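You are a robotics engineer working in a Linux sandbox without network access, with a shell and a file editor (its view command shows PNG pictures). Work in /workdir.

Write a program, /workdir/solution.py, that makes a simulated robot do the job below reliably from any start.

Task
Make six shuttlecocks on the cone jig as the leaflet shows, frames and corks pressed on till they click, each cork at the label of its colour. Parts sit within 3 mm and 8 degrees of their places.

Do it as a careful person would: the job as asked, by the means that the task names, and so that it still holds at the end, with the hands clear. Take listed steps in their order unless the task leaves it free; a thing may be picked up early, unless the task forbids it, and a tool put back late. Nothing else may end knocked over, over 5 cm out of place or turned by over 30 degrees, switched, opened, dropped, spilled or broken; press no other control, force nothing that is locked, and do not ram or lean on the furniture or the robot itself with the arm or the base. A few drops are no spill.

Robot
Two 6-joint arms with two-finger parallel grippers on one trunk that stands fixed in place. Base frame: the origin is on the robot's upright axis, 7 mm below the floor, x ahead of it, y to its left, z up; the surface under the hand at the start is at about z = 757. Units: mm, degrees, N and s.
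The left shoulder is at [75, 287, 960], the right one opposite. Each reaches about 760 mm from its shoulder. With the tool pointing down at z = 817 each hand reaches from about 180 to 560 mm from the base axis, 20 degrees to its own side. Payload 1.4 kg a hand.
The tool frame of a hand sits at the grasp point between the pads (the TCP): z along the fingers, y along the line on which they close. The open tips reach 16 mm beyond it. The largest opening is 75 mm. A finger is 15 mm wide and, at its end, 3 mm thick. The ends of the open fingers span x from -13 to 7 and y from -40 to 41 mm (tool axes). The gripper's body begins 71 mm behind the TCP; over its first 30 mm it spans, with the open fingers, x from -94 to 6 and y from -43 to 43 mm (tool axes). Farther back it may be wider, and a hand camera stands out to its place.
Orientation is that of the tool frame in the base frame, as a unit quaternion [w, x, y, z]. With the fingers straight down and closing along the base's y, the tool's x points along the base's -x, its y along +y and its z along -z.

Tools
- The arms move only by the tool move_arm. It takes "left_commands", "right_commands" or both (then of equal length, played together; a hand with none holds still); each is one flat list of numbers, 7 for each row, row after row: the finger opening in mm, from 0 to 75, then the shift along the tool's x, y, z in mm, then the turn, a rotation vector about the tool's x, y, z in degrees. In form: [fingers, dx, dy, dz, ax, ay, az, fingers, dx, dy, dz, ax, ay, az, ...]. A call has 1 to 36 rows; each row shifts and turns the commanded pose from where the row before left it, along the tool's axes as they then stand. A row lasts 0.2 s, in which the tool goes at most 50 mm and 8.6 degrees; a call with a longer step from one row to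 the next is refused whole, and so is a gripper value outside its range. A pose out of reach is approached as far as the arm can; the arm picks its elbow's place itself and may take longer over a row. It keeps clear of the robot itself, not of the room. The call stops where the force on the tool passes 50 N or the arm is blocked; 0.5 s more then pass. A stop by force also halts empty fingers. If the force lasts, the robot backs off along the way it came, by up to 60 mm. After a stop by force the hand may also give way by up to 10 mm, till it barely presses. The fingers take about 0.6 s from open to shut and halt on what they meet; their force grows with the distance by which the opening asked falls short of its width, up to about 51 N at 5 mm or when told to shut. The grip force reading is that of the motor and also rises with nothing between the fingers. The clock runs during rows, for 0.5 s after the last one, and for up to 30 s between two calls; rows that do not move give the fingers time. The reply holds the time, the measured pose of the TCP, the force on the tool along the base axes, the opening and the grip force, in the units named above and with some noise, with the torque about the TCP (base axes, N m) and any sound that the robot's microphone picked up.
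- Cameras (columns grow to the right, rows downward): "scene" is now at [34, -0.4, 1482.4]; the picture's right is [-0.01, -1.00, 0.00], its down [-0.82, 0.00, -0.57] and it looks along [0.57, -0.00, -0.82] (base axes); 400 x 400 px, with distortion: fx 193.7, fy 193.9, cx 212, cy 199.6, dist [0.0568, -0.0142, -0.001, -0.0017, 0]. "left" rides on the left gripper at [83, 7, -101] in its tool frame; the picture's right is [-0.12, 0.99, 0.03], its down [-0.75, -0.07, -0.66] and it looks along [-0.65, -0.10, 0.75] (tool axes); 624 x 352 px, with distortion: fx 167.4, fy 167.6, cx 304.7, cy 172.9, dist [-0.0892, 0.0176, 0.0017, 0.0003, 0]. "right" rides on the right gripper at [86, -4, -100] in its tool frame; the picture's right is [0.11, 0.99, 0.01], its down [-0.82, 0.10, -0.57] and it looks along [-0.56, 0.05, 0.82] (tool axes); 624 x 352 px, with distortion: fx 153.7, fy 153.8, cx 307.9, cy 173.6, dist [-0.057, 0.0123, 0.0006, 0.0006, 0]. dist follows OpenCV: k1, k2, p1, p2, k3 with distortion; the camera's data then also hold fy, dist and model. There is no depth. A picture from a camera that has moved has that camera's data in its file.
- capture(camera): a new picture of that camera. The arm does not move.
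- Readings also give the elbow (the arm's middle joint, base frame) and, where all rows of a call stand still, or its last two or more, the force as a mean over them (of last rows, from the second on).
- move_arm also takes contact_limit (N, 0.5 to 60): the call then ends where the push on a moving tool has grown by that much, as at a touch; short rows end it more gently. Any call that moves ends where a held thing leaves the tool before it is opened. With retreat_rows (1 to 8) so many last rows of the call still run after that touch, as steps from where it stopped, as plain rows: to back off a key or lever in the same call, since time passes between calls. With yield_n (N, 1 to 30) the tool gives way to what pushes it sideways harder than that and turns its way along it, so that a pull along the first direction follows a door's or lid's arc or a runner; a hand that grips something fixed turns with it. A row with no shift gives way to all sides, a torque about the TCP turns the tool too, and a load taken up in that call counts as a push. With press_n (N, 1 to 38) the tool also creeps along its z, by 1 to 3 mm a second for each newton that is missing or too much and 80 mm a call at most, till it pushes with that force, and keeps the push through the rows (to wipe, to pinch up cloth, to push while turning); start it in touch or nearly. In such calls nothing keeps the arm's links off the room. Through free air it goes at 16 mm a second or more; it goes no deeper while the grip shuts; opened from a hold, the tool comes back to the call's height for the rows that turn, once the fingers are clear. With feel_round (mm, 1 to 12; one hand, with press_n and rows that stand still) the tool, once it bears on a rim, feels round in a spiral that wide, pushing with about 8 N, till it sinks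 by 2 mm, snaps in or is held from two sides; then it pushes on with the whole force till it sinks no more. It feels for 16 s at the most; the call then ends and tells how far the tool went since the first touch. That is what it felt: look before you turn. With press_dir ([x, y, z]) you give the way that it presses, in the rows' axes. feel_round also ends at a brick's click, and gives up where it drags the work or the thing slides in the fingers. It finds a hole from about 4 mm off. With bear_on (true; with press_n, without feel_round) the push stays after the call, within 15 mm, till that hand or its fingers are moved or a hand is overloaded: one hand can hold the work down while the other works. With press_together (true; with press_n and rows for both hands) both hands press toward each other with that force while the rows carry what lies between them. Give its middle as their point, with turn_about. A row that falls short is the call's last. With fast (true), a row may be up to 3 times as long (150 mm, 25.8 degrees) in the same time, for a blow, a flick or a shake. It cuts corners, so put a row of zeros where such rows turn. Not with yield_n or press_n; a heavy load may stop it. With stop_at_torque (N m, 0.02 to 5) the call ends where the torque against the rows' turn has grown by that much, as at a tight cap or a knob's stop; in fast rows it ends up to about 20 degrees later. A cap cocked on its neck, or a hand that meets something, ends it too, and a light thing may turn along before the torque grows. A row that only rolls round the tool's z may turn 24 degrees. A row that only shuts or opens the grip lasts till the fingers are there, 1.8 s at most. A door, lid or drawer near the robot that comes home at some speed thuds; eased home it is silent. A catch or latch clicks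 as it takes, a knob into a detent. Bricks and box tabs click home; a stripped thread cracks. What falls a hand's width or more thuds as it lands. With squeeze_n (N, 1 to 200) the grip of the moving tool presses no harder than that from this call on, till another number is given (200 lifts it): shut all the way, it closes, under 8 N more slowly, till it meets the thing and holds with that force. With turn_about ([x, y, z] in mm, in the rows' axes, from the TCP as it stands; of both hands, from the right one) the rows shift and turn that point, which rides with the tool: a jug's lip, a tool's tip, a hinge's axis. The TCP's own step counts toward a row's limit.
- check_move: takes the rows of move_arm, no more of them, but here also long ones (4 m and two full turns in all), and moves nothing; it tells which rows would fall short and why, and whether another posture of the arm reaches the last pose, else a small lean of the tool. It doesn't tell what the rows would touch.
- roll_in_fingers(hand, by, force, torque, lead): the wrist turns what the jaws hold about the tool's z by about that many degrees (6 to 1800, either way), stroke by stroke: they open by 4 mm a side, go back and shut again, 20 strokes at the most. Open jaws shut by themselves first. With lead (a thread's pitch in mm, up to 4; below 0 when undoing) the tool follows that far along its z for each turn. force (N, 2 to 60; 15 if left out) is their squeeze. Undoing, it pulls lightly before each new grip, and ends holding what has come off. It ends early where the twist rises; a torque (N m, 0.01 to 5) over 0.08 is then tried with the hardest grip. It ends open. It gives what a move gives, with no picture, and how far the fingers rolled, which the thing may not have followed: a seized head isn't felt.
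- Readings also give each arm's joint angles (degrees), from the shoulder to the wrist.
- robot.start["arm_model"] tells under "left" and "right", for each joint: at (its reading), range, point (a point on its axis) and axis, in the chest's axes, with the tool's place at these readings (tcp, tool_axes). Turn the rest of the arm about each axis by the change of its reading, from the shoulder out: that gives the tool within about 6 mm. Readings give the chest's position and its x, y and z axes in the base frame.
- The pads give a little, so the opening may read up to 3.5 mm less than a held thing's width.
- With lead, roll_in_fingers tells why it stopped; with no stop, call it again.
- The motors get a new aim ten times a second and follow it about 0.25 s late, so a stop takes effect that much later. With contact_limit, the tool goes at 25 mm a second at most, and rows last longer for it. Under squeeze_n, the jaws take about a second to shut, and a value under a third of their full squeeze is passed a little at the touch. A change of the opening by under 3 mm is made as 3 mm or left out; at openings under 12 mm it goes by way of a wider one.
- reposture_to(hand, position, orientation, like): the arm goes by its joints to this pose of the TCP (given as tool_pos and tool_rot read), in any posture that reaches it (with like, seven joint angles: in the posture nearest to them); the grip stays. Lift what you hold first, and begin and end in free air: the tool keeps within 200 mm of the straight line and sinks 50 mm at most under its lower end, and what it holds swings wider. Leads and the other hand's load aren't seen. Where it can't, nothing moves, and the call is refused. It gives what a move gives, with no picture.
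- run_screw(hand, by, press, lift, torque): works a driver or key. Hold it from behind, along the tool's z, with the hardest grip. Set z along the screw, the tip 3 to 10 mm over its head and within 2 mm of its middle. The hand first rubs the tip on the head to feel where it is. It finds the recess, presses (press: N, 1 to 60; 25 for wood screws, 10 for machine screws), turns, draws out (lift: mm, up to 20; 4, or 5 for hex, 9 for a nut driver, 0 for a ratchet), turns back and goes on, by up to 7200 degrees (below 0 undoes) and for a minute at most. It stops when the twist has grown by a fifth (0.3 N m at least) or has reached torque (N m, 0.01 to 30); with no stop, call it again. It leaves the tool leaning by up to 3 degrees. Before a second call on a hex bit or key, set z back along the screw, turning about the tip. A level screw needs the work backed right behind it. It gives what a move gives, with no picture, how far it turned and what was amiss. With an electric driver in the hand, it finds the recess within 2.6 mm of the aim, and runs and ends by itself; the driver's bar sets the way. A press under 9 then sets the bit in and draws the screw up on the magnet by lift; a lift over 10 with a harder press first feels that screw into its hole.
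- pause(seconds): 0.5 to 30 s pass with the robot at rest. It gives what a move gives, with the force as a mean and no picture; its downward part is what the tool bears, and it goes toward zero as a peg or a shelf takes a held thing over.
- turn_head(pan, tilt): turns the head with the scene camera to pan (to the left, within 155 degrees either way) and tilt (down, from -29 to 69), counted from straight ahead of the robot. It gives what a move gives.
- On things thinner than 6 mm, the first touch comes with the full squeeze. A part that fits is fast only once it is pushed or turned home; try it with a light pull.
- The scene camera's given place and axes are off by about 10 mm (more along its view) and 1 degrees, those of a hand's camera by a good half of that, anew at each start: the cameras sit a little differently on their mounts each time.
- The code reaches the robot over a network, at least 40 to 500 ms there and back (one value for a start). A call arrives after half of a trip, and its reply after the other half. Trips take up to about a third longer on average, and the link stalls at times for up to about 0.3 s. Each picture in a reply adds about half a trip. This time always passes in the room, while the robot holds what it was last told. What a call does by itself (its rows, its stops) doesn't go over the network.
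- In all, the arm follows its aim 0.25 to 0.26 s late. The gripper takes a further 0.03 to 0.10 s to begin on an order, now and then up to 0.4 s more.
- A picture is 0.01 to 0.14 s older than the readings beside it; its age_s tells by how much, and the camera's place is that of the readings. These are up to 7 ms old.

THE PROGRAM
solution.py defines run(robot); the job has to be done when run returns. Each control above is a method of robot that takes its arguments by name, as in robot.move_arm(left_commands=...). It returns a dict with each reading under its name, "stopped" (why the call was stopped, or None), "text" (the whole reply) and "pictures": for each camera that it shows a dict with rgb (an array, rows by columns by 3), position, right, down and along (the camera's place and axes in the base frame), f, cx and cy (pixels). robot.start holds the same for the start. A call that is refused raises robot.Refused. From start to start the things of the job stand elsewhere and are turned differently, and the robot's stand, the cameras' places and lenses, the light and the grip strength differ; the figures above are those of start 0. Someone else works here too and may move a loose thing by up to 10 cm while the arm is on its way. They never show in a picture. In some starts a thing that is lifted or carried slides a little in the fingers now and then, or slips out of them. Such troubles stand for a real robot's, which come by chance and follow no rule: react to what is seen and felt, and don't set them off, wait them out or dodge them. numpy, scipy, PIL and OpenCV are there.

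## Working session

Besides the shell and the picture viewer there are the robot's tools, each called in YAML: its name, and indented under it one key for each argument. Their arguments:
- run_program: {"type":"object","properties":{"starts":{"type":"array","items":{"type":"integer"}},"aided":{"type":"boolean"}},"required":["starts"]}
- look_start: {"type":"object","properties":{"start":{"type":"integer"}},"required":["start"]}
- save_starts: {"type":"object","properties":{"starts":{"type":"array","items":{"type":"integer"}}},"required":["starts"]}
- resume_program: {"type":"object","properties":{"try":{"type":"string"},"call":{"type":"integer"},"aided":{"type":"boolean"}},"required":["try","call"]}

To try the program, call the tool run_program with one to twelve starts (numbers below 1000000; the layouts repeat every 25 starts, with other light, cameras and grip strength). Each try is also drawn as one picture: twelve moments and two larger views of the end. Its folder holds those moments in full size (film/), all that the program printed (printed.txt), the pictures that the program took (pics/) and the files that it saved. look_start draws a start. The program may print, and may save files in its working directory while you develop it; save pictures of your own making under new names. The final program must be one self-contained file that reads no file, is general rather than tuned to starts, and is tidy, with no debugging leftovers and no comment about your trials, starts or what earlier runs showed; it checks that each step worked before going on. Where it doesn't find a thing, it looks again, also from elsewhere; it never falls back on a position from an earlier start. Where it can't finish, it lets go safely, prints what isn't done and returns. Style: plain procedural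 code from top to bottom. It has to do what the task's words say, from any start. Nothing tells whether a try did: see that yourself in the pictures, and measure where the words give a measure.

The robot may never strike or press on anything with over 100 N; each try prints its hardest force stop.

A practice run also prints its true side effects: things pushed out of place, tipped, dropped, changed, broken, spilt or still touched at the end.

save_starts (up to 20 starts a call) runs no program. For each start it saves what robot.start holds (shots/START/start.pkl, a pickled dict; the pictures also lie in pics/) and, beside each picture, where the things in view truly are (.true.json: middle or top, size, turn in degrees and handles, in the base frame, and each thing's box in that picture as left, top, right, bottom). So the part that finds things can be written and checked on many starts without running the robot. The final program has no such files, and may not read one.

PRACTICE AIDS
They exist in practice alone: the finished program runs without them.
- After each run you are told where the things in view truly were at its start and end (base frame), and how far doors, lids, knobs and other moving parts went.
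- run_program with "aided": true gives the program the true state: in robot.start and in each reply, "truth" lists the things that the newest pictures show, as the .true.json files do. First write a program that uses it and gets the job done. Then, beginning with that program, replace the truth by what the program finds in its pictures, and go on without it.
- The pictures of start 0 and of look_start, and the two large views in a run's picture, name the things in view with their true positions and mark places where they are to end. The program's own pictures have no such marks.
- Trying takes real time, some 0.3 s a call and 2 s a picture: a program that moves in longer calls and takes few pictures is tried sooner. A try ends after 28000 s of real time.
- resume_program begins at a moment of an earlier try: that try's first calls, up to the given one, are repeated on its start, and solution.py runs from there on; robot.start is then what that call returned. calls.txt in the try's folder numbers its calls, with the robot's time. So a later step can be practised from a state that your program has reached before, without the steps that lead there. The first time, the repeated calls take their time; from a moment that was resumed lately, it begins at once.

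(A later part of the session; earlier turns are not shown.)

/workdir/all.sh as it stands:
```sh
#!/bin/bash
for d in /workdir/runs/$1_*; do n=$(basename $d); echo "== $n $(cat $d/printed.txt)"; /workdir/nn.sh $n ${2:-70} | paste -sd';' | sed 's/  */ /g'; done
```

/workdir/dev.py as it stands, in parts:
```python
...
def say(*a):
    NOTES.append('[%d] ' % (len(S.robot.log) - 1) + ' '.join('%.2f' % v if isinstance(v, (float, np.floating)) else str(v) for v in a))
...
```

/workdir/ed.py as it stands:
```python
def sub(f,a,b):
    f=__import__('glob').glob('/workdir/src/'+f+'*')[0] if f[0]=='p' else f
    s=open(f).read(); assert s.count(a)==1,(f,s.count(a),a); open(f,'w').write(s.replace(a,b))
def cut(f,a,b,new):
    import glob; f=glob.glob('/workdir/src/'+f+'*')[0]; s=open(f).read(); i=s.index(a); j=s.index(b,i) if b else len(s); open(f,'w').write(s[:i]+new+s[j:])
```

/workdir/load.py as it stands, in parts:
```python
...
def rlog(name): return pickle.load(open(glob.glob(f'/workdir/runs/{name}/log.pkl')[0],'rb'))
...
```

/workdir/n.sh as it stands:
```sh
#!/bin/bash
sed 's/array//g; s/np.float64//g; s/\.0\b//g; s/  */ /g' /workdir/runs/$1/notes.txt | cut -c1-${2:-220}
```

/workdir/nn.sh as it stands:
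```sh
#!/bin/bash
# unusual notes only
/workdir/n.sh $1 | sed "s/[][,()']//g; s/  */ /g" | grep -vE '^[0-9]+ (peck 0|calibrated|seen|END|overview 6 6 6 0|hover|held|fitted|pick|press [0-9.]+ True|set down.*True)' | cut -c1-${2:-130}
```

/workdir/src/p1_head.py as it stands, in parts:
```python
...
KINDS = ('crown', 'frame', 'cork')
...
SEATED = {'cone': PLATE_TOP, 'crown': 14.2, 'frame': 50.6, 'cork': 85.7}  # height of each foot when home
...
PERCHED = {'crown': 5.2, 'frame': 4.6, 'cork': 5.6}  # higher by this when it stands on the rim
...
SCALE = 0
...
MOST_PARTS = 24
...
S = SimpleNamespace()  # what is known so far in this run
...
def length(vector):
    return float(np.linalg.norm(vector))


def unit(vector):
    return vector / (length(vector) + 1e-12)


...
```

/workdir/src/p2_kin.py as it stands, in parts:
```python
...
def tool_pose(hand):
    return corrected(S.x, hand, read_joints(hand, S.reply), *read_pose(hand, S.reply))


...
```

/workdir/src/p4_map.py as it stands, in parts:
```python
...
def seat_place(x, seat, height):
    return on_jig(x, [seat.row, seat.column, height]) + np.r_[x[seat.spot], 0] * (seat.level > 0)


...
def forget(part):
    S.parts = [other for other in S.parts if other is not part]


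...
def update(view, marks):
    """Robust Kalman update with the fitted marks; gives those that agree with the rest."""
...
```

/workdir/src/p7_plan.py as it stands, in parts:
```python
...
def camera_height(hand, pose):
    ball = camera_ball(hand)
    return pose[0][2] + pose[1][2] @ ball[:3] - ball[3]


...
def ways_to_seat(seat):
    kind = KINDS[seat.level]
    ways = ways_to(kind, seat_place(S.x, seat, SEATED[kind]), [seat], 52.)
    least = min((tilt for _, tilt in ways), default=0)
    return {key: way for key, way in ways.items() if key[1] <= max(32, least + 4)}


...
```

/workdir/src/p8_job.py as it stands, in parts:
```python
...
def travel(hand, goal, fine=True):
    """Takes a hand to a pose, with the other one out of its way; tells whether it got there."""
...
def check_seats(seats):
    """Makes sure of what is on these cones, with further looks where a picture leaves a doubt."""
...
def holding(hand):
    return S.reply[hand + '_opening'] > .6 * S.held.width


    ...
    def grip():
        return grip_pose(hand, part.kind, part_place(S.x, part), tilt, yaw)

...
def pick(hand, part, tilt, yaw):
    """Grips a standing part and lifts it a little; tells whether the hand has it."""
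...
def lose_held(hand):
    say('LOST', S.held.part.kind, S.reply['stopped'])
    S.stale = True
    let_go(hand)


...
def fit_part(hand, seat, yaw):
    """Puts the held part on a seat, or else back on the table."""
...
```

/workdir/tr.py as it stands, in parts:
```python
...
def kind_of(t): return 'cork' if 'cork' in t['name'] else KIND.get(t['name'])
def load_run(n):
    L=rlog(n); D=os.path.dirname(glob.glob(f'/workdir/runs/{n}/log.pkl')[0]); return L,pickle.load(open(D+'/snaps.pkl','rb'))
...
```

run_program:
  starts: [133,145,146,147,127,171,172,166]
  aided: true

```text
start 133: the program ran to its end; ended at 1207 s after 518 calls; force stops 0; side effects: none; picture: runs/024_start133/film.png
truly, at the start (base frame, mm): feather crown middle [444.0, -273.0, 778.0], turned -176.0 degrees; feather crown middle [405.0, 347.0, 778.0], turned -39.0 degrees; feather crown middle [328.0, 69.0, 778.0], turned 41.0 degrees; feather crown middle [540.0, 309.0, 778.0], turned -31.0 degrees; feather crown middle [647.0, 186.0, 778.0], turned 149.0 degrees; feather crown middle [409.0, 212.0, 778.0], turned -91.0 degrees; nylon frame middle [303.0, -225.0, 778.0], turned -99.0 degrees; green-striped cork middle [283.0, -295.0, 769.0], turned -158.0 degrees; nylon frame middle [368.0, -292.0, 778.0], turned -16.0 degrees; green-striped cork middle [321.0, -545.0, 769.0], turned 9.0 degrees; nylon frame middle [332.0, -168.0, 778.0], turned -102.0 degrees; blue-striped cork middle [380.0, -436.0, 769.0], turned 17.0 degrees; nylon frame middle [334.0, -59.0, 778.0], turned -71.0 degrees; blue-striped cork middle [290.0, -424.0, 769.0], turned -49.0 degrees; nylon frame middle [613.0, -296.0, 778.0], turned -163.0 degrees; red-striped cork middle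 [418.0, -361.0, 769.0], turned 123.0 degrees
truly, at the end (base frame, mm): feather crown middle [433.0, -114.0, 793.0], turned -154.0 degrees; feather crown middle [456.0, 86.0, 793.0], turned -66.0 degrees; feather crown middle [528.0, -125.0, 793.0], turned 6.0 degrees; feather crown middle [444.0, -13.0, 793.0], turned -71.0 degrees; feather crown middle [540.0, -25.0, 793.0], turned 124.0 degrees; feather crown middle [551.0, 76.0, 793.0], turned -97.0 degrees; nylon frame middle [528.0, -125.0, 832.0], turned -95.0 degrees; green-striped cork middle [551.0, 76.0, 860.0], turned -108.0 degrees; nylon frame middle [433.0, -114.0, 832.0], turned 9.0 degrees; green-striped cork middle [456.0, 86.0, 860.0], turned 98.0 degrees; nylon frame middle [551.0, 76.0, 832.0], turned -67.0 degrees; blue-striped cork middle [540.0, -25.0, 860.0], turned 70.0 degrees; nylon frame middle [456.0, 86.0, 832.0], turned -46.0 degrees; blue-striped cork middle [444.0, -13.0, 860.0], turned 32.0 degrees; nylon frame middle [540.0, -25.0, 832.0], turned -134.0 degrees; red-striped cork middle [528.0, -125.0, 860.0], turned 153.0 degrees

start 145: the program ran to its end; ended at 1241 s after 546 calls; force stops 0; side effects: none; picture: runs/024_start145/film.png
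truly, at the start (base frame, mm): feather crown middle [644.0, 323.0, 764.0], turned 120.0 degrees; feather crown middle [382.0, 142.0, 764.0], turned -77.0 degrees; feather crown middle [369.0, -172.0, 764.0], turned -29.0 degrees; feather crown middle [449.0, -202.0, 764.0], turned -134.0 degrees; feather crown middle [662.0, 216.0, 764.0], turned 33.0 degrees; feather crown middle [495.0, 245.0, 764.0], turned 35.0 degrees; nylon frame middle [376.0, -93.0, 764.0], turned -27.0 degrees; green-striped cork middle [356.0, -318.0, 755.0], turned 92.0 degrees; nylon frame middle [399.0, 41.0, 764.0], turned 152.0 degrees; green-striped cork middle [423.0, -267.0, 755.0], turned 153.0 degrees; nylon frame middle [501.0, -157.0, 764.0], turned 99.0 degrees; blue-striped cork middle [667.0, -300.0, 755.0], turned 47.0 degrees; nylon frame middle [476.0, 394.0, 764.0], turned 75.0 degrees; blue-striped cork middle [366.0, -427.0, 755.0], turned 50.0 degrees; nylon frame middle [581.0, -155.0, 764.0], turned 17.0 degrees; red-striped cork middle [519.0, -461.0, 755.0], turned 152.0 degrees
truly, at the end (base frame, mm): feather crown middle [631.0, 126.0, 779.0], turned 95.0 degrees; feather crown middle [525.0, 39.0, 779.0], turned -79.0 degrees; feather crown middle [514.0, -61.0, 779.0], turned -25.0 degrees; feather crown middle [607.0, -71.0, 779.0], turned -127.0 degrees; feather crown middle [619.0, 28.0, 779.0], turned 14.0 degrees; feather crown middle [536.0, 138.0, 779.0], turned 25.0 degrees; nylon frame middle [536.0, 138.0, 817.0], turned 6.0 degrees; green-striped cork middle [631.0, 126.0, 845.0], turned 163.0 degrees; nylon frame middle [525.0, 39.0, 817.0], turned 160.0 degrees; green-striped cork middle [536.0, 138.0, 845.0], turned -138.0 degrees;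 nylon frame middle [619.0, 28.0, 817.0], turned 118.0 degrees; blue-striped cork middle [619.0, 28.0, 845.0], turned 107.0 degrees; nylon frame middle [631.0, 126.0, 817.0], turned 55.0 degrees; blue-striped cork middle [525.0, 39.0, 845.0], turned 109.0 degrees; nylon frame middle [607.0, -71.0, 817.0], turned 24.0 degrees; red-striped cork middle [514.0, -61.0, 845.0], turned -160.0 degrees

start 146: the program ran to its end; ended at 1378 s after 547 calls; force stops 0; side effects: none; picture: runs/024_start146/film.png
truly, at the start (base frame, mm): feather crown middle [387.0, 321.0, 774.0], turned 1.0 degrees; feather crown middle [273.0, 408.0, 774.0], turned 53.0 degrees; feather crown middle [253.0, 13.0, 774.0], turned 167.0 degrees; feather crown middle [568.0, 256.0, 774.0], turned 50.0 degrees; feather crown middle [560.0, -203.0, 774.0], turned 135.0 degrees; feather crown middle [412.0, -241.0, 774.0], turned -74.0 degrees; nylon frame middle [309.0, -166.0, 774.0], turned -70.0 degrees; green-striped cork middle [600.0, -283.0, 765.0], turned -49.0 degrees; nylon frame middle [333.0, -248.0, 774.0], turned -16.0 degrees; green-striped cork middle [391.0, -327.0, 765.0], turned 124.0 degrees; nylon frame middle [369.0, -175.0, 774.0], turned -21.0 degrees; blue-striped cork middle [444.0, -308.0, 765.0], turned 5.0 degrees; nylon frame middle [515.0, 396.0, 774.0], turned 69.0 degrees; blue-striped cork middle [499.0, -368.0, 765.0], turned -127.0 degrees; nylon frame middle [481.0, -166.0, 774.0], turned 41.0 degrees; red-striped cork middle [274.0, -383.0, 765.0], turned -75.0 degrees
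truly, at the end (base frame, mm): feather crown middle [489.0, 37.0, 790.0], turned -34.0 degrees; feather crown middle [393.0, 138.0, 790.0], turned -65.0 degrees; feather crown middle [489.0, -64.0, 790.0], turned 135.0 degrees; feather crown middle [488.0, 139.0, 790.0], turned 35.0 degrees; feather crown middle [393.0, 37.0, 790.0], turned 166.0 degrees; feather crown middle [393.0, -64.0, 790.0], turned -47.0 degrees; nylon frame middle [393.0, 138.0, 828.0], turned -37.0 degrees; green-striped cork middle [393.0, 138.0, 856.0], turned 1.0 degrees; nylon frame middle [489.0, -64.0, 828.0], turned 2.0 degrees; green-striped cork middle [488.0, 139.0, 856.0], turned -140.0 degrees; nylon frame middle [393.0, 37.0, 828.0], turned 1.0 degrees; blue-striped cork middle [489.0, 37.0, 856.0], turned 43.0 degrees; nylon frame middle [488.0, 139.0, 828.0], turned 51.0 degrees; blue-striped cork middle [393.0, 37.0, 856.0], turned -73.0 degrees; nylon frame middle [393.0, -64.0, 828.0], turned 56.0 degrees; red-striped cork middle [489.0, -64.0, 856.0], turned 4.0 degrees

start 147: the program ran to its end; ended at 1358 s after 612 calls; force stops 0; side effects: none; picture: runs/024_start147/film.png
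truly, at the start (base frame, mm): feather crown middle [352.0, 278.0, 775.0], turned -99.0 degrees; feather crown middle [358.0, -49.0, 775.0], turned -67.0 degrees; feather crown middle [344.0, -233.0, 775.0], turned 17.0 degrees; feather crown middle [514.0, 369.0, 775.0], turned -10.0 degrees; feather crown middle [342.0, 149.0, 775.0], turned 119.0 degrees; feather crown middle [405.0, -165.0, 775.0], turned -134.0 degrees; nylon frame middle [403.0, 380.0, 775.0], turned 85.0 degrees; green-striped cork middle [494.0, -457.0, 766.0], turned -94.0 degrees; nylon frame middle [508.0, 223.0, 775.0], turned -87.0 degrees; green-striped cork middle [430.0, -347.0, 766.0], turned 10.0 degrees; nylon frame middle [700.0, 265.0, 775.0], turned -63.0 degrees; blue-striped cork middle [404.0, -269.0, 766.0], turned 137.0 degrees; nylon frame middle [493.0, -154.0, 775.0], turned -7.0 degrees; blue-striped cork middle [562.0, -277.0, 766.0], turned 53.0 degrees; nylon frame middle [558.0, -178.0, 775.0], turned 3.0 degrees; red-striped cork middle [647.0, -325.0, 766.0], turned -23.0 degrees
truly, at the end (base frame, mm): feather crown middle [484.0, 135.0, 789.0], turned -116.0 degrees; feather crown middle [577.0, 130.0, 789.0], turned -35.0 degrees; feather crown middle [472.0, -60.0, 789.0], turned 35.0 degrees; feather crown middle [479.0, 38.0, 789.0], turned -27.0 degrees; feather crown middle [565.0, -66.0, 789.0], turned 85.0 degrees; feather crown middle [570.0, 32.0, 789.0], turned -107.0 degrees; nylon frame middle [577.0, 130.0, 827.0], turned 58.0 degrees; green-striped cork middle [484.0, 135.0, 854.0], turned 1.0 degrees; nylon frame middle [484.0, 135.0, 827.0], turned -98.0 degrees; green-striped cork middle [577.0, 130.0, 854.0], turned 92.0 degrees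; nylon frame middle [570.0, 32.0, 827.0], turned -85.0 degrees; blue-striped cork middle [479.0, 38.0, 854.0], turned 169.0 degrees; nylon frame middle [565.0, -66.0, 827.0], turned 0.0 degrees; blue-striped cork middle [570.0, 32.0, 854.0], turned 116.0 degrees; nylon frame middle [472.0, -60.0, 827.0], turned 17.0 degrees; red-striped cork middle [565.0, -66.0, 854.0], turned -2.0 degrees

start 127: the program ran to its end; ended at 1271 s after 596 calls; force stops 0; side effects: none; picture: runs/024_start127/film.png
truly, at the start (base frame, mm): feather crown middle [445.0, -274.0, 770.0], turned -156.0 degrees; feather crown middle [311.0, 379.0, 770.0], turned -154.0 degrees; feather crown middle [341.0, 180.0, 770.0], turned -154.0 degrees; feather crown middle [468.0, -194.0, 770.0], turned -53.0 degrees; feather crown middle [321.0, 262.0, 770.0], turned 44.0 degrees; feather crown middle [615.0, 395.0, 770.0], turned 119.0 degrees; nylon frame middle [352.0, -186.0, 770.0], turned 24.0 degrees; green-striped cork middle [581.0, -438.0, 761.0], turned -76.0 degrees; nylon frame middle [310.0, -273.0, 770.0], turned -142.0 degrees; green-striped cork middle [315.0, -442.0, 761.0], turned 119.0 degrees; nylon frame middle [491.0, 314.0, 770.0], turned 23.0 degrees; blue-striped cork middle [358.0, -396.0, 761.0], turned 64.0 degrees; nylon frame middle [352.0, 40.0, 770.0], turned -66.0 degrees; blue-striped cork middle [609.0, -318.0, 761.0], turned -101.0 degrees; nylon frame middle [624.0, -164.0, 770.0], turned -118.0 degrees; red-striped cork middle [549.0, -377.0, 761.0], turned 144.0 degrees
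truly, at the end (base frame, mm): feather crown middle [569.0, -62.0, 785.0], turned -136.0 degrees; feather crown middle [479.0, 141.0, 785.0], turned 160.0 degrees; feather crown middle [575.0, 139.0, 785.0], turned -150.0 degrees; feather crown middle [476.0, -59.0, 785.0], turned -38.0 degrees; feather crown middle [478.0, 42.0, 785.0], turned 13.0 degrees; feather crown middle [572.0, 39.0, 785.0], turned 86.0 degrees; nylon frame middle [572.0, 39.0, 823.0], turned 54.0 degrees; green-striped cork middle [479.0, 141.0, 851.0], turned 14.0 degrees; nylon frame middle [476.0, -59.0, 823.0], turned -119.0 degrees; green-striped cork middle [575.0, 139.0, 851.0], turned -131.0 degrees; nylon frame middle [575.0, 139.0, 823.0], turned 3.0 degrees; blue-striped cork middle [572.0, 39.0, 851.0], turned 151.0 degrees; nylon frame middle [479.0, 141.0, 823.0], turned -45.0 degrees; blue-striped cork middle [478.0, 42.0, 851.0], turned -60.0 degrees; nylon frame middle [478.0, 42.0, 823.0], turned -94.0 degrees; red-striped cork middle [476.0, -59.0, 851.0], turned -177.0 degrees

start 171: the program ran to its end; ended at 1682 s after 717 calls; force stops 0; side effects: none; picture: runs/024_start171/film.png
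truly, at the start (base frame, mm): feather crown middle [387.0, 321.0, 774.0], turned 1.0 degrees; feather crown middle [273.0, 408.0, 774.0], turned 53.0 degrees; feather crown middle [253.0, 13.0, 774.0], turned 167.0 degrees; feather crown middle [568.0, 256.0, 774.0], turned 50.0 degrees; feather crown middle [560.0, -203.0, 774.0], turned 135.0 degrees; feather crown middle [412.0, -241.0, 774.0], turned -74.0 degrees; nylon frame middle [309.0, -166.0, 774.0], turned -70.0 degrees; green-striped cork middle [600.0, -283.0, 765.0], turned -49.0 degrees; nylon frame middle [333.0, -248.0, 774.0], turned -16.0 degrees; green-striped cork middle [391.0, -327.0, 765.0], turned 124.0 degrees; nylon frame middle [369.0, -175.0, 774.0], turned -21.0 degrees; blue-striped cork middle [443.0, -308.0, 765.0], turned 5.0 degrees; nylon frame middle [515.0, 396.0, 774.0], turned 69.0 degrees; blue-striped cork middle [499.0, -368.0, 765.0], turned -127.0 degrees; nylon frame middle [481.0, -166.0, 774.0], turned 41.0 degrees; red-striped cork middle [274.0, -383.0, 765.0], turned -75.0 degrees
truly, at the end (base frame, mm): feather crown middle [600.0, 62.0, 779.0], turned -35.0 degrees; feather crown middle [393.0, 138.0, 790.0], turned -70.0 degrees; feather crown middle [489.0, 38.0, 790.0], turned -66.0 degrees; feather crown middle [489.0, 139.0, 790.0], turned -1.0 degrees; feather crown middle [393.0, 37.0, 790.0], turned 169.0 degrees; feather crown middle [489.0, -64.0, 790.0], turned -56.0 degrees; nylon frame middle [393.0, 138.0, 828.0], turned -37.0 degrees; green-striped cork middle [393.0, 138.0, 856.0], turned 2.0 degrees; nylon frame middle [489.0, -64.0, 828.0], turned 3.0 degrees; green-striped cork middle [489.0, 139.0, 856.0], turned -140.0 degrees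; nylon frame middle [369.0, -175.0, 774.0], turned -21.0 degrees; blue-striped cork middle [393.0, 37.0, 856.0], turned 52.0 degrees; nylon frame middle [515.0, 396.0, 774.0], turned 69.0 degrees; blue-striped cork middle [499.0, -368.0, 765.0], turned -127.0 degrees; nylon frame middle [393.0, 37.0, 828.0], turned 67.0 degrees; red-striped cork middle [489.0, -64.0, 856.0], turned 23.0 degrees
Not done: the far cone at the blue label lacks its crown, frame, cork.
Not done: the near cone at the red label lacks its crown, frame, cork.

start 172: the program ran to its end; ended at 1194 s after 570 calls; force stops 0; side effects: none; picture: runs/024_start172/film.png
truly, at the start (base frame, mm): feather crown middle [352.0, 278.0, 775.0], turned -99.0 degrees; feather crown middle [358.0, -49.0, 775.0], turned -67.0 degrees; feather crown middle [344.0, -233.0, 775.0], turned 17.0 degrees; feather crown middle [514.0, 369.0, 775.0], turned -10.0 degrees; feather crown middle [342.0, 149.0, 775.0], turned 119.0 degrees; feather crown middle [405.0, -165.0, 775.0], turned -134.0 degrees; nylon frame middle [403.0, 380.0, 775.0], turned 85.0 degrees; green-striped cork middle [494.0, -457.0, 766.0], turned -94.0 degrees; nylon frame middle [508.0, 223.0, 775.0], turned -87.0 degrees; green-striped cork middle [430.0, -347.0, 766.0], turned 10.0 degrees; nylon frame middle [700.0, 265.0, 775.0], turned -63.0 degrees; blue-striped cork middle [404.0, -269.0, 766.0], turned 137.0 degrees; nylon frame middle [493.0, -154.0, 775.0], turned -7.0 degrees; blue-striped cork middle [562.0, -277.0, 766.0], turned 53.0 degrees; nylon frame middle [558.0, -178.0, 775.0], turned 3.0 degrees; red-striped cork middle [647.0, -325.0, 766.0], turned -23.0 degrees
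truly, at the end (base frame, mm): feather crown middle [577.0, 129.0, 789.0], turned -118.0 degrees; feather crown middle [571.0, 31.0, 789.0], turned -45.0 degrees; feather crown middle [565.0, -66.0, 789.0], turned 27.0 degrees; feather crown middle [485.0, 136.0, 789.0], turned -38.0 degrees; feather crown middle [478.0, 37.0, 789.0], turned 116.0 degrees; feather crown middle [472.0, -61.0, 789.0], turned -121.0 degrees; nylon frame middle [577.0, 129.0, 827.0], turned 54.0 degrees; green-striped cork middle [577.0, 129.0, 854.0], turned 9.0 degrees; nylon frame middle [485.0, 136.0, 827.0], turned -98.0 degrees; green-striped cork middle [485.0, 136.0, 854.0], turned 63.0 degrees; nylon frame middle [571.0, 31.0, 827.0], turned -84.0 degrees; blue-striped cork middle [478.0, 37.0, 854.0], turned 170.0 degrees; nylon frame middle [478.0, 37.0, 827.0], turned 14.0 degrees; blue-striped cork middle [571.0, 31.0, 854.0], turned 84.0 degrees; nylon frame middle [565.0, -66.0, 827.0], turned 12.0 degrees; red-striped cork middle [565.0, -66.0, 854.0], turned 5.0 degrees

start 166: the program ran to its end; ended at 1193 s after 551 calls; force stops 1, the hardest at 50 N; side effects: none; picture: runs/024_start166/film.png
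truly, at the start (base frame, mm): feather crown middle [596.0, 364.0, 765.0], turned -52.0 degrees; feather crown middle [373.0, 318.0, 765.0], turned -57.0 degrees; feather crown middle [380.0, 12.0, 765.0], turned 149.0 degrees; feather crown middle [396.0, -279.0, 765.0], turned 107.0 degrees; feather crown middle [615.0, 262.0, 765.0], turned 79.0 degrees; feather crown middle [760.0, 268.0, 765.0], turned 128.0 degrees; nylon frame middle [369.0, -117.0, 765.0], turned -78.0 degrees; green-striped cork middle [439.0, -376.0, 756.0], turned -108.0 degrees; nylon frame middle [498.0, 226.0, 765.0], turned 24.0 degrees; green-striped cork middle [326.0, -451.0, 756.0], turned 6.0 degrees; nylon frame middle [565.0, -170.0, 765.0], turned -86.0 degrees; blue-striped cork middle [671.0, -347.0, 756.0], turned 4.0 degrees; nylon frame middle [509.0, -181.0, 765.0], turned -27.0 degrees; blue-striped cork middle [554.0, -466.0, 756.0], turned 159.0 degrees; nylon frame middle [479.0, -264.0, 765.0], turned -73.0 degrees; red-striped cork middle [326.0, -277.0, 756.0], turned -173.0 degrees
truly, at the end (base frame, mm): feather crown middle [582.0, 13.0, 779.0], turned -80.0 degrees; feather crown middle [495.0, 18.0, 779.0], turned -82.0 degrees; feather crown middle [576.0, -80.0, 779.0], turned 129.0 degrees; feather crown middle [489.0, -74.0, 779.0], turned 129.0 degrees; feather crown middle [588.0, 105.0, 779.0], turned 62.0 degrees; feather crown middle [501.0, 111.0, 779.0], turned 113.0 degrees; nylon frame middle [501.0, 111.0, 814.0], turned -47.0 degrees; green-striped cork middle [588.0, 105.0, 840.0], turned -20.0 degrees; nylon frame middle [588.0, 105.0, 814.0], turned 16.0 degrees; green-striped cork middle [501.0, 111.0, 840.0], turned 76.0 degrees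; nylon frame middle [576.0, -80.0, 814.0], turned -77.0 degrees; blue-striped cork middle [582.0, 13.0, 840.0], turned 39.0 degrees; nylon frame middle [582.0, 13.0, 814.0], turned -11.0 degrees; blue-striped cork middle [495.0, 18.0, 840.0], turned -146.0 degrees; nylon frame middle [495.0, 18.0, 814.0], turned -41.0 degrees; red-striped cork middle [489.0, -74.0, 840.0], turned -152.0 degrees
```

```bash
cd /workdir && ./all.sh 024 | cut -c1-2600
```

```text
== 024_start127 
26 INSPECT cork 319.4 -442.2 0 1;84 FEW MARKS 1 False;88 BAD WIDTH 60.00 False;167 FEW MARKS 1 False;191 peck 1 -1.5 -1.3 3. ;398 FEW MARKS 1 True;512 FEW MARKS 1 False;567 FEW MARKS 1 False;569 FEW MARKS 1 False
== 024_start133 
26 INSPECT cork 282.9 -419.6 0 2;30 INSPECT cork 316.1 -541.1 0 1;224 FEW MARKS 1 False;430 FEW MARKS 1 False;455 FEW MARKS 1 False;481 FEW MARKS 1 False;499 peck 1 -1.6 -0. 1.3
== 024_start145 
42 SLID 0.75;134 peck 1 -0.4 0.3 2.2;233 SEEN 45.00 0.00 2 1 1 1;338 FEW MARKS 1 False;340 FEW MARKS 1 False;348 FEW MARKS 1 True;358 NOT THERE cork 358.8 -60.1;358 OVERVIEW True ;361 overview 0 0 5 0;361 INSPECT cork 369.2 39. 0 1;407 FEW MARKS 1 True;465 FEW MARKS 1 False;520 FEW MARKS 1 False
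== 024_start146 
26 INSPECT cork 271.8 -386.4 0 1;88 HELD UNFIT 0.07 -0. 0.1 -0. ;148 FEW MARKS 1 False;158 FEW MARKS 1 True;517 FEW MARKS 1 False
== 024_start147 
5 overview 6 7 6 0;233 FEW MARKS 1 False;241 FEW MARKS 1 True;466 FEW MARKS 1 False
== 024_start166 
26 INSPECT cork 331.8 -450.8 0 1;80 FEW MARKS 0 False;85 HELD UNFIT 0.47 0. 0.6 -0.3;90 FEW MARKS 1 True;100 FEW MARKS 1 False;102 FEW MARKS 1 False;154 NOT THERE crown 379.2 319.4;154 OVERVIEW True ;157 overview 2 6 6 0;236 STOP stopped in row 1 left hand: the force on the tool passed its ;245 FEW MARKS 1 True;391 peck 1 -1.7 -0.5 1.4;403 FEW MARKS 1 False;427 FEW MARKS 1 False;495 FEW MARKS 1 False;522 FEW MARKS 1 False
== 024_start171 Not done: the far cone at the blue label lacks its crown, frame, cork.
Not done: the near cone at the red label lacks its crown, frame, cork.
64 SLID 5.50;71 STOP stopped in row 4 left hand: the held thing left the tool; the ;75 LOST crown None;77 OVERVIEW True ;80 overview 4 6 6 0;123 peck 1 0.7 -0.1 12.4;127 peck 2 0.9 -0.3 12.1;128 SLID -0.75;135 peck 3 0.1 -0.3 12.4;138 SLID -0.75;143 peck 4 0.3 -0.2 11.7;144 SLID -0.75;151 peck 5 0.3 -1. 12.1;159 peck 6 0.4 0. 11.4;160 SLID -0.75;167 peck 7 0.3 -0.1 12. ;175 peck 8 0.7 0. 11.6;183 peck 9 0.5 -0.2 11.2;184 SLID -0.75;191 peck 10 0.7 -0.1 11.9;199 peck 11 0.6 -0.3 11.4;207 peck 12 0.9 -0.3 11.4;215 peck 13 1.1 -0.4 11. ;217 STOP stopped in row 7 left hand: the held thing left the tool; the;218 SLID 1.75;223 set down 400. 320. 0. False;223 OVERVIEW True ;227 overview 2 6 8 0;227 INSPECT cork 601.5 77.4 0 8;231 NOT THERE cork 601. 76.7;231 OVERVIEW True ;234 overview 3 6 6 0;249 SLID 0.75;260 NOT THERE crown 602.8 59.5;260 OVERVIEW True ;263 overview 1 6 6 1;276 FEW MARKS 1 True;300 SEARCH crown;305 OVERVIEW True ;306 overview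 1 6 6 0;309 NOT THERE crown 600. 55.1;309 OVERVIEW True ;312 overview 0 6 6 1;312 INSPECT cork 258.4 -388.4 0 0;316 INSPECT cork 484.1 -378.5 0 0;320 INSPECT frame 519. 385.7 0 0;326 INSPECT cork 587.7 -296. 0 0;332 FEW MARKS 1 False;332 INSPECT frame 291. 160.4 0 0;338 INSPECT cork 377.2 -335.1 0 0;344 INSPECT cork 275.7 -281.9 0 0;348 INSPECT cork 430.5 -317.1 0 0;352 INSPECT frame 299.5 -171.7 0 0;358 INSPECT frame 321.8 -253. 0 0;364 INSPECT frame 358.9 -180.6 0 0;368 INSPECT frame 470.9 -174.5 0 0;372 SEARCH crown;377 OVERVIEW True ;378 overview 0 6 8 0;378 INSPECT cork 601.6 67.4 0 2;382 NOT THERE cork 601.6 67.5;382 OVERVIEW True ;385 overview 1 6 6 0;389 NOT THERE crown 598.9 47.7;389 OVERVIEW True ;392 overview 0 6 6 1;392 SEARCH crown;395 OVERVIEW True ;396 overview 1 6 6 0;400 NOT THERE crown 596.8 47.6;400 OVERVIEW True ;403 overview 0 6 7 1;403 INSPECT cork 672.8 -293.8 0 1;557 INSPECT cork 259. -21.8 0 1;622 FEW MARKS 1 False;654 SEEN 45.00 0.00 0 1 1 1;662 SEARCH crown;667 OVERVIEW True ;668 overview 1 2 2 0;672 NOT THERE crown 598.7 50.4;672 OVERVIEW True ;675 overview 0 2 2 1;675 SEARCH crown;678 OVERVIEW True ;679 overview 1 2 2 0;683 NOT THERE crown 599. 49.;683 OVERVIEW True ;686 overview 0 2 2 1;686 SEARCH crown;689 OVERVIEW True ;690 overview 1 2 3 0;690 INSPECT cork 671.2 -291.9 0 1;694 NOT THERE crown 598. 48.1;694 OVERVIEW True ;697 overview 0 2 3 1;707 SEEN 45.00 0.00 0 2 1 1
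== 024_start172 
5 overview 6 5 7 0;29 NOT THERE crown 348.6 -48.3;29 OVERVIEW True ;32 overview 6 5 7 0;32 INSPECT cork 563.6 -182. 0 7;35 IDENTIFIED cork frame 563.3 -171.4 546.4 -177.8;64 peck 1 -0.8 0.1 -1.1;242 FEW MARKS 1 False;244 FEW MARKS 1 False;252 FEW MARKS 1 True;404 FEW MARKS 1 False;406 FEW MARKS 1 False;501 peck 1 -1.5 -1.3 2. ;543 FEW MARKS 1 False
```

```bash
cd /workdir && ./n.sh 024_start171 | sed -n '1,32p' | cut -c1-120; python3 tr.py 024_start171 52 80 1 | cut -c1-200; cat m.py
```

```text
[5] overview [6, 6, 6] 0
[13] calibrated left [7, 6, 8, 8]
[23] calibrated right [6, 8, 9, 6]
[26] overview [6, 6, 6] 0
[34] pick crown left 12 [568.2 249.8] off [ 0.8 -0.1 0.1]
[37] held 0.62 [-0.6 0.1 -0.1]
[47] hover [0.3 0.9 9.3]
[48] peck 0 [-1.2 0. 1.9]
[50] fitted crown 45.00 95.00
[51] seen 45.00 95.00 1 [1]
[57] pick crown left 12 [252.4 9.2] off [0.1 0.6 0.6]
[60] held 0.36 [-0.9 -0.1 -0.1]
[64] SLID 5.50
[70] hover [-0.5 -0.1 9.6]
[71] STOP stopped in row 4 (left hand): the held thing left the tool; the comman
[71] peck 0 [-0.1 -1.1 5.1]
[75] LOST crown None
[77] OVERVIEW True []
[80] overview [4, 6, 6] 0
[86] pick crown right 12 [ 408.8 -244.5] off [-1.1 0.3 -0.7]
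[89] held 0.38 [-0.3 -0.2 -0. ]
[95] hover [-0.9 0. 10.9]
[96] peck 0 [-0.9 -0.3 1.1]
[98] fitted crown 45.00 -95.00
[99] seen 45.00 -95.00 1 [1]
[107] pick crown left 12 [389.6 319.3] off [ 1. -0.3 -0.2]
[110] held 0.52 [0.3 0.1 0. ]
[116] hover [ 0.2 -0. 14.3]
[117] peck 0 [ 0.2 -0.2 12.8]
[122] hover [ 0.5 -0.2 13.8]
[123] peck 1 [ 0.7 -0.1 12.4]
[126] hover [ 0.8 -0.2 13.5]
    52 [485.9 134.4 859. ] [-0.8 -0.2  0. ] 60.5  
    53 [245.4   0.9 841. ] [-0.3  0.4 -0.9] 60.5  
54 l tcp [250.7  10.4  82.3] tilt 12 op 60.5 foot - | crown[253  13 774] t0 frame[ 309 -166  774] t0
    55 [245.9   0.2 820.2] [-0.2  1.2  0. ] 60.5  
56 l tcp [251.8   9.4  60.8] tilt 12 op 60.5 foot - | crown[253  13 774] t0 frame[ 309 -166  774] t0
    57 [245.5   1.3 807.3] [ 0.   0.  -1.2] 60.5  
    58 [246.6   0.2 808.6] [-0.8  0.7  0.2] 42.5  
    59 [246.4   0.1 808.6] [ 0.2 -0.2  0.4] 42.2  
60 l tcp [252.8   9.3  49.5] tilt 12 op 42.2 foot [253.7   8.1   1.3] | crown[254  13 774] t0 frame[ 309 -166  774] t0
    61 [245.2   2.7 829.4] [-0.8  0.3 -1.4] 42.2  
    62 [246.2   4.6 891.7] [-0.3  0.7 -0.5] 41.9  
    63 [489.1  30.  865.5] [-8.8  3.9 -1.5] 41.9  
64 l tcp [488.7  32.6 107.3] tilt 12 op 41.9 foot [488.9  32.5  58.9] | crown[490  38 829] t0 crown[489 138 790] t0
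    65 [487.9  29.1 839.3] [ 0.8 -0.3  0.5] 41.9  
66 l tcp [487.7  33.   81.4] tilt 12 op 41.9 foot [489.3  31.9  27.7] | crown[489  37 802] t1 crown[489 138 790] t0
    67 [487.   29.5 834.9] [-1.1  0.8 -0.2] 41.9  
68 l tcp [486.6  33.4  77.5] tilt 12 op 41.9 foot [487.6  32.4  23.7] | crown[488  37 798] t2 crown[489 138 790] t0
    69 [487.   30.3 836. ] [-2.3  0.4 -0.8] 41.9  
70 l tcp [486.3  33.5  78.4] tilt 12 op 41.9 foot [487.6  32.8  24.7] | crown[489  39 799] t1 crown[489 138 790] t0
    71 [486.7  29.1 831.9] [-1.   0.4  1.3] 26.4  stopped in row 4 (left hand): the held thing left 
    72 [ 260.3  321.1 1068.8] [ 0.9 -0.1  1.6] 0.0  
    73 [ 260.4  321.1 1068.8] [ 0.3 -0.5  1.2] 0.0  
    74 [ 260.4  321.1 1068.8] [0.1 0.2 0.2] 0.0  
    75 [489.5  30.7 862.7] [-0.9  0.9 -0.1] 0.0  
    76 [490.  30. 864.] [-1.1  0.8 -0.4] 60.1  
    77 [489.3  31.6 894.8] [ 1.  -0.9  0.6] 60.1  
    78 [489.2  31.3 896.3] [0.2 1.4 0.3] 60.1  
    79 [ 260.9  321.4 1071.3] [-0.8 -0.7 -2.5] 60.1  
# python3 m.py RUN scale cols idx,a-b [crop]
exec(open('/workdir/load.py').read())
import sys
def mont(run,sc,sel,crop):
    P=picfiles(run); ims=[]
    for part in sel.split(','):
        a,b=(part.split('-')*2)[:2] if '-' not in part else part.split('-')
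        for i in P:
            if int(a)<=i<=int(b):
                im=cv2.imread(P[i]); im=im[::-1,::-1] if 'scene' not in P[i] else cv2.resize(im[90:316],(624,352),interpolation=cv2.INTER_CUBIC)
                if crop: im=im[crop[1]:crop[3],crop[0]:crop[2]]
                im=cv2.resize(im,None,fx=sc,fy=sc,interpolation=cv2.INTER_CUBIC); cv2.putText(im,str(i),(3,14),0,.5,(0,255,255),1); ims.append(im)
    return ims
a=sys.argv; crop=list(map(int,a[5].split(','))) if len(a)>5 else None
cv2.imwrite('/workdir/v/a.png',grid([im for r,s in zip(a[1].split('+'),a[4].split('+')) for im in mont(r,float(a[2]),s,crop)],int(a[3])))
```

```bash
cd /workdir && for d in runs/01[5-9]_* runs/02*; do [ -f $d/notes.txt ] && awk -v n=$(basename $d) '/pick /{k=$3} /SLID/{if($3>1.4||$3<-1.4) s=s" "$1 k":"$3} /left the tool/{s=s" "$1 k":OUT"} END{if(s) print n, s}' $d/notes.txt; done | cut -c1-300; ls runs | wc -l
```

```text
017_start19  [274]cork:3.50 [276]cork:5.00 [375]cork:5.00 [383]cork:-3.00 [385]cork:1.75 [394]cork:-3.00
020_start10  [121]crown:1.75
020_start11  [154]crown:2.25
020_start19  [42]crown:4.00 [405]cork:1.75
021_start111  [127]crown:1.50
023_start127  [474]cork:OUT [474]cork:OUT
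023_start133  [318]crown:8.25 [395]crown:5.50 [397]crown:1.50 [441]frame:OUT [441]frame:OUT [714]frame:3.75
024_start171  [64]crown:5.50 [71]crown:OUT [217]crown:OUT [218]crown:1.75
80
```

```bash
cd /workdir && cat > t65.py <<'E'
# slides and tilts of held parts by the truth
exec(open('/workdir/tr.py').read().split("if __name__")[0])
np.set_printoptions(precision=0)
tot=0
for D in sorted(glob.glob('runs/0*/snaps.pkl')):
    n=D.split('/')[1]
    if int(n[:3])<int(sys.argv[1]) or n=='023_start133': continue
    L,SN=load_run(n); prev=None; ev=[]
    for i in sorted(SN):
        nm,kw,d=L[i]; h=kw['camera']; st=pickle.loads(SN[i])
        if h=='scene' or not st['held'] or 'truth' not in d: prev=None; continue
        vars(S).update(st); p,R=tool_pose(h); k=S.held.part.kind
        T=sorted([t for t in d['truth'] if kind_of(t)==k],key=lambda t:length(np.array(t['centre'])-p-[0,0,S.x[1]-20]))
        if not T or length(np.array(T[0]['centre'])-p-[0,0,S.x[1]])>60: prev=None; continue
        rel=np.array(T[0]['centre'])-p; tilt=T[0].get('tilt',0)
        if prev is None: tot+=1
        elif abs(rel[2]-prev[0][2])>2.2 or abs(tilt-prev[1])>4: ev.append('%d %s %s t%d>%d'%(i,k,rel-prev[0],prev[1],tilt))
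        prev=rel,tilt
    if ev: print(n,'; '.join(ev[:6]))
print(tot)
E
python3 t65.py 17; python3 tr.py 023_start127 468 478 1 | cut -c1-170
```

```text
017_start16 42 crown [-1.  0. -2.] t0>0; 461 cork [1. 0. 3.] t0>4
017_start18 74 crown [ 0. -2.  5.] t0>0; 76 crown [-7. -3. -8.] t0>1; 78 crown [3. 1. 3.] t1>0; 113 crown [-1. -2. -3.] t1>0
017_start19 373 cork [-4. -3.  4.] t0>59; 394 cork [-1.  1.  0.] t60>70
017_start5 356 cork [-4.  1. -3.] t0>1; 381 cork [1. 1. 1.] t1>6; 383 cork [-2. -0. -3.] t6>1; 554 cork [1. 1. 1.] t0>5
017_start8 53 crown [15. -5.  3.] t0>1; 55 crown [-5. -8. -4.] t1>0
020_start10 42 crown [-5. -3.  4.] t0>0; 58 crown [10.  3.  5.] t0>0; 60 crown [-6. -1. -6.] t0>1; 160 crown [-5.  1. -5.] t0>1; 162 crown [ 2. -0.  3.] t1>0; 362 cork [-3. -1. -3.] t1>1
020_start11 422 cork [ 1.  2. -3.] t0>0
020_start14 196 frame [ 0. -0. -2.] t0>3; 483 cork [ 1.  1. -2.] t0>0
020_start17 498 cork [1. 0. 2.] t1>1
020_start18 76 crown [ 2. -2.  5.] t0>0; 78 crown [-7. -0. -8.] t0>1; 80 crown [3. 0. 3.] t1>1
020_start19 42 crown [-0. -1. -4.] t0>1; 407 cork [ 0. -0. -2.] t1>1
020_start23 116 crown [-2. -2. -4.] t0>0; 118 crown [2. 1. 4.] t0>0
020_start9 386 cork [-1.  4. -3.] t0>0
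021_start103 94 crown [-3. -1.  3.] t0>0; 96 crown [ 2.  2. -4.] t0>0
021_start111 127 crown [ 1. -1.  3.] t0>3; 129 crown [-7. -4. -5.] t3>2; 234 crown [1. 1. 1.] t0>5
023_start126 375 cork [-1.  6. -2.] t0>1; 377 cork [0. 1. 3.] t1>1
023_start127 77 crown [9. 1. 3.] t0>0; 79 crown [-3.  3. -5.] t0>1
023_start129 394 cork [-0.  6. -2.] t0>0
023_start130 218 frame [-4.  2. -2.] t0>1; 416 cork [-5.  3. -2.] t0>0
023_start131 206 frame [1. 1. 1.] t0>5
023_start132 194 crown [ 5. -2. -5.] t0>1; 196 crown [-2.  3.  4.] t1>0
023_start145 69 crown [ 2. -2. -2.] t0>0; 91 crown [-4. -1. -3.] t0>0; 93 crown [ 1. -1.  3.] t0>0
023_start147 39 crown [10. -2.  3.] t0>0; 41 crown [-2. -2. -4.] t0>0; 64 crown [-6.  4. -3.] t1>1; 103 crown [10.  0.  4.] t0>3; 105 crown [-13.  -2.  -3.] t3>30; 111 crown [-5. -4.  2.] t32>42
024_start127 46 crown [ 1. -2. -2.] t0>0; 69 crown [7. 4. 3.] t0>0; 71 crown [-4.  2. -4.] t0>1
024_start147 39 crown [13. -3.  5.] t0>0; 41 crown [-3. -3. -6.] t0>0; 63 crown [ 8. -2.  2.] t0>0; 65 crown [-4.  5. -2.] t0>0; 154 crown [-0. -1. -2.] t0>0; 156 crown [1. 0. 2.] t0>0
024_start166 67 crown [-1. -4.  2.] t0>0; 533 cork [-2. -1. -3.] t0>1
024_start171 64 crown [ 0.  2. -3.] t0>0; 218 crown [  6.   5. -16.] t0>0
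758
    468 [ 579.4 -442.7  771.1] [-3.6  0.9  0.7] 43.1  
    469 [ 580.  -442.4  771.1] [-1.8  0.6  0.8] 27.1  
    470 [ 579.9 -442.7  771.1] [ 1.9 -0.6  0.8] 26.5  
471 r tcp [ 577.3 -440.6   15.7] tilt 16 op 26.5 foot [ 579.8 -441.2   -0.1] | cork[ 581 -438  761] t0 cork[ 549 -377  761] t0
    472 [ 580.4 -443.   790. ] [ 1.4 -0.6 -0.1] 26.5  
    473 [ 582.8 -444.3  922.9] [-0.9  0.3 -1.6] 26.5  
    474 [308.2  34.7 796.3] [-0.5 -0.8  0. ] 0.0  stopped in row 26 (right hand): the held thing lef
    475 [307.9  34.9 796.1] [1.1 1.2 0.3] 43.3  
    476 [308.6  33.5 914.8] [ 0.4 -0.5 -0.8] 43.3  
    477 [308.8  33.4 917.4] [ 0.6 -1.   0.2] 43.3  
    478 [ 263.  -403.8 1065.1] [-0.8  1.4 -2.8] 43.3  
```

```bash
cd /workdir && cat > e9.py <<'E'
from ed import sub, cut
sub('p4',"    return np.r_[x[part.spot], height * x[SCALE]]","    return np.r_[x[part.spot], (part.base + height) * x[SCALE]]")
cut('p4',"def enter(part","    S.parts.append(part)",'''def new_part(kind):
    return SimpleNamespace(kind=kind, hue=np.zeros(3), failures=0)


def enter(part, place, sigma, base=0.):
    """Enters a part in the map as standing at this place, with its foot at the height base."""
    part.spot = next(spot for spot in S.spots if all(spot != other.spot for other in S.parts))
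    part.base, part.misses, part.sightings, part.known = base, 0, 0, False
''')
sub('p8',"enter(SimpleNamespace(kind=kind, hue=np.zeros(3), failures=0), place, 30.)","enter(new_part(kind), place, 30.)")
sub('p8',"if len(S.parts) < MOST_PARTS and not near","if len(S.parts) < MOST_PARTS - 1 and not near")
sub('p8',"    if part.kind != 'crown' and camera_height(hand, grip()) > 1:\n","""    tips_rest = part.kind == 'frame' or part.kind == 'cork' and not part.base
    if tips_rest and camera_height(hand, grip()) > 1:
""")
sub('p8',"""        in_place = heights and not S.astray[hand] or travel(hand, above)
        if not in_place or presses == 3 or not holding(hand):
            break
""","""        blocked = len(heights) > 2 and min(heights) > PERCHED[kind] + 4
        if blocked or presses == 3 or not holding(hand):
            break
        if (not heights or S.astray[hand]) and not (travel(hand, above) and holding(hand)):
            break
""")
sub('p8',"""        say('fitted', part.kind, seat.row, seat.column)
        check_seats([seat])
""","""        say('fitted', part.kind, seat.row, seat.column)
""")
sub('p8',"""    else:
        lose_held(hand)


def relay""",'''    else:
        lose_held(hand)
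    check_seats([seat])


def refit(seat):
    """Takes up a part that has fallen onto its seat, and fits it properly."""
    part, drops = new_part(KINDS[seat.level]), ways_to_seat(seat)
    part.hue, seat.seen = unit(S.label_hues[seat.column]) * (part.kind == 'cork'), None
    say('REFIT', part.kind)
    if drops:
        hand, tilt = min(drops, key=drops.get)
        enter(part, seat_place(S.x, seat, 0.), 1., SEATED[part.kind] + LOOSE[part.kind])
        taken = pick(hand, part, tilt, drops[hand, tilt][1])
        forget(part)
        if taken:
            fit_part(hand, seat, drops[hand, tilt][1])


def relay''')
sub('p1',"ENTERED = {","LOOSE = {'crown': 0., 'frame': 2., 'cork': 3.}  # higher by this when it merely lies on its seat\nENTERED = {")
sub('p8',"""        if not seats:
            break
""","""        if not seats:
            break
        occupied = [seat for seat in seats if seat.seen == seat.level + 1]
        if occupied:
            refit(occupied[0])
            continue
""")
E
python3 e9.py; ./n.sh 024_start166 | grep -E '^\[(22[0-9]|23[0-9]|24[0-2])\]'; python3 tr.py 024_start166 228 238 1 | cut -c1-120;  ./n.sh 024_start127 | grep -E '^\[(8[0-9]|9[0-9])\]'; python3 tr.py 024_start127 81 90 1 | cut -c1-150; grep -h "press" runs/024*/notes.txt runs/023*/notes.txt | awk '{print $3}' | sort -n | uniq -c | paste -sd' '
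```

```text
[223] press 24.00 True [ -6.4 -1.1 -10.7] [0.78, 0.12, 23.72] 0.00 None
[226] fitted frame 45.00 -95.00
[227] seen 45.00 -95.00 2 [2]
[235] pick frame left 28 [506. 228.] off [0.2 1.2 0.7]
[236] STOP stopped in row 1 (left hand): the force on the tool passed its limit a
[238] held 0.38 [ 0.2 -0.3 0. ]
    228 [575.7 -80.7 885. ] [-1.8  0.2  0.4] 34.7  
    229 [ 250.7 -404.2 1060.7] [-0.8  0.7 -2.7] 34.7  
    230 [ 256.1  318.2 1051.5] [ 1.2 -0.9  0. ] 55.0  
    231 [497.5 228.  829.1] [-0.9 -0.6  0.1] 55.0  
232 l tcp [504.4 228.7  86.4] tilt 28 op 55.0 foot - | frame[498 226 765] t0 crown[501 110 779] t0
    233 [496.7 226.6 807.1] [-2.4  0.9  0.5] 16.0  
234 l tcp [503.6 227.7  64.2] tilt 28 op 16.0 foot - | frame[498 226 765] t0 crown[501 110 779] t0
    235 [497.2 228.5 793.8] [-0.5 -0.7  2. ] 16.0  
    236 [498.1 224.8 796.7] [-3.7  1.1  4.6] 10.6  stopped in row 1 (left hand): the force on the too
    237 [497.4 226.1 796. ] [-0.4  0.   0.8] 9.9  
238 l tcp [504.4 227.   53.3] tilt 28 op 9.9 foot [506.4 226.3   2.2] | frame[499 224 767] t2 crown[501 110 779] t0
[84] FEW MARKS 1 False
[88] pick crown left 28 [619.8 392.9] off [2.5 0.7 4. ]
[88] BAD WIDTH 60.00 False
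[96] pick crown left 12 [315.6 378.3] off [-0.9 0.7 -0.7]
[99] held 0.37 [-0.3 -0.1 -0. ]
    81 [612.1 395.2 826.8] [-0.1  0.9 -0.3] 60.0  
82 l tcp [615.3 393.9  79.4] tilt 28 op 60.0 foot - | crown[615 395 770] t0 frame[491 314 770] t0
    83 [614.2 392.4 808. ] [ 1.3  0.9 -1.1] 60.0  
84 l tcp [617.2 391.8  60.4] tilt 28 op 60.0 foot - | crown[615 395 770] t0 frame[491 314 770] t0
    85 [613.5 393.3 794.5] [-10.6  -2.2  -0.2] 60.0  
    86 [614.3 393.3 797.2] [-1.8 -0.4  0.1] 60.0  
    87 [611.5 393.1 791.5] [ 3.5  1.  -0.3] 60.0  
    88 [616.3 394.2 799.6] [-11.5  -1.    0.1] 60.0  
    89 [616.2 395.7 800.2] [ 1.  -0.2 -0.4] 68.0  
    90 [610.2 394.5 823.8] [-0.8 -0.5 -0.9] 68.0  
     32 5.00      27 10.00      28 14.00      17 18.00      45 21.00      94 24.00      13 27.00       3 33.00       1 39.00
```

```bash
cd /workdir && python3 - <<'E'
exec(open('load.py').read())
L=rlog('024_start166')
print(L[236][1]); print(L[236][2]['text'][:700])
E
grep "press \(5\|10\|33\|39\).00" runs/024*/notes.txt | cut -c1-110 | head -24; python3 m.py 024_start166 1 2 234,238
```

```text
{'left_commands': [0.0, 0.0, 0.0, 0.0, 0.0, 0.0, 0.0, 0.0, 0.0, 0.0, 0.0, 0.0, 0.0, 0.0, 0.0, 0.0, 0.0, 0.0, 0.0, 0.0, 0.0], 'squeeze_n': 10.0}
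t: 501.3
left_tool_pos: [498.1, 224.8, 796.7]
left_tool_rot: [0.232, 0.062, 0.97, -0.024]
left_contact_force: [-3.8, 0.8, 0.8]
left_mean force: [-3.7, 1.14, 4.63]
left_moment: [-0.03, 0.01, -0.07]
left_opening: 10.6
left_grasp_force: 1.9
left_joint angles: [9.5, 34.5, 0.0, 104.8, 13.7, 90.0, 2.3]
left_elbow: [227.1, 271.9, 1178.0]
right_tool_pos: [250.8, -404.0, 1060.6]
right_tool_rot: [0.216, 0.217, 0.951, -0.048]
right_contact_force: [0.0, 0.3, 0.3]
right_mean force: [-0.11, 0.8, -0.94]
right_moment: [-0.02, 0.03, 0.01]
right_opening: 34.7
right_grasp_force: 0.2
right_joint angles: [-29.3, -22.6, 0.0, 104.8, 72.2, 88.3, -3.2]
right_elbow: [-11.0, -260.0, 1204.0]
left joints allow a turn ab
runs/024_start127/notes.txt:[241]   press 10.00 True [-2.   0.  -3.6] [-4.35, 2.56, 9.52] 0.00 None
runs/024_start145/notes.txt:[178]   press 10.00 True [-1.7 -0.  -3.9] None 0.00 None
runs/024_start145/notes.txt:[202]   press 10.00 True [-1.6  0.1 -4.8] [-1.65, 0.0, 8.77] 0.00 None
runs/024_start145/notes.txt:[223]   press 5.00 True [-0.8  0.4 -2.6] [-1.34, 0.46, 6.13] 0.00 None
runs/024_start145/notes.txt:[275]   press 5.00 True [-0.3 -0.6 -1.8] [1.66, 1.19, 5.72] 0.00 None
runs/024_start145/notes.txt:[299]   press 10.00 True [-0.4  0.2 -3.5] [-1.24, 0.74, 9.26] 0.00 None
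```

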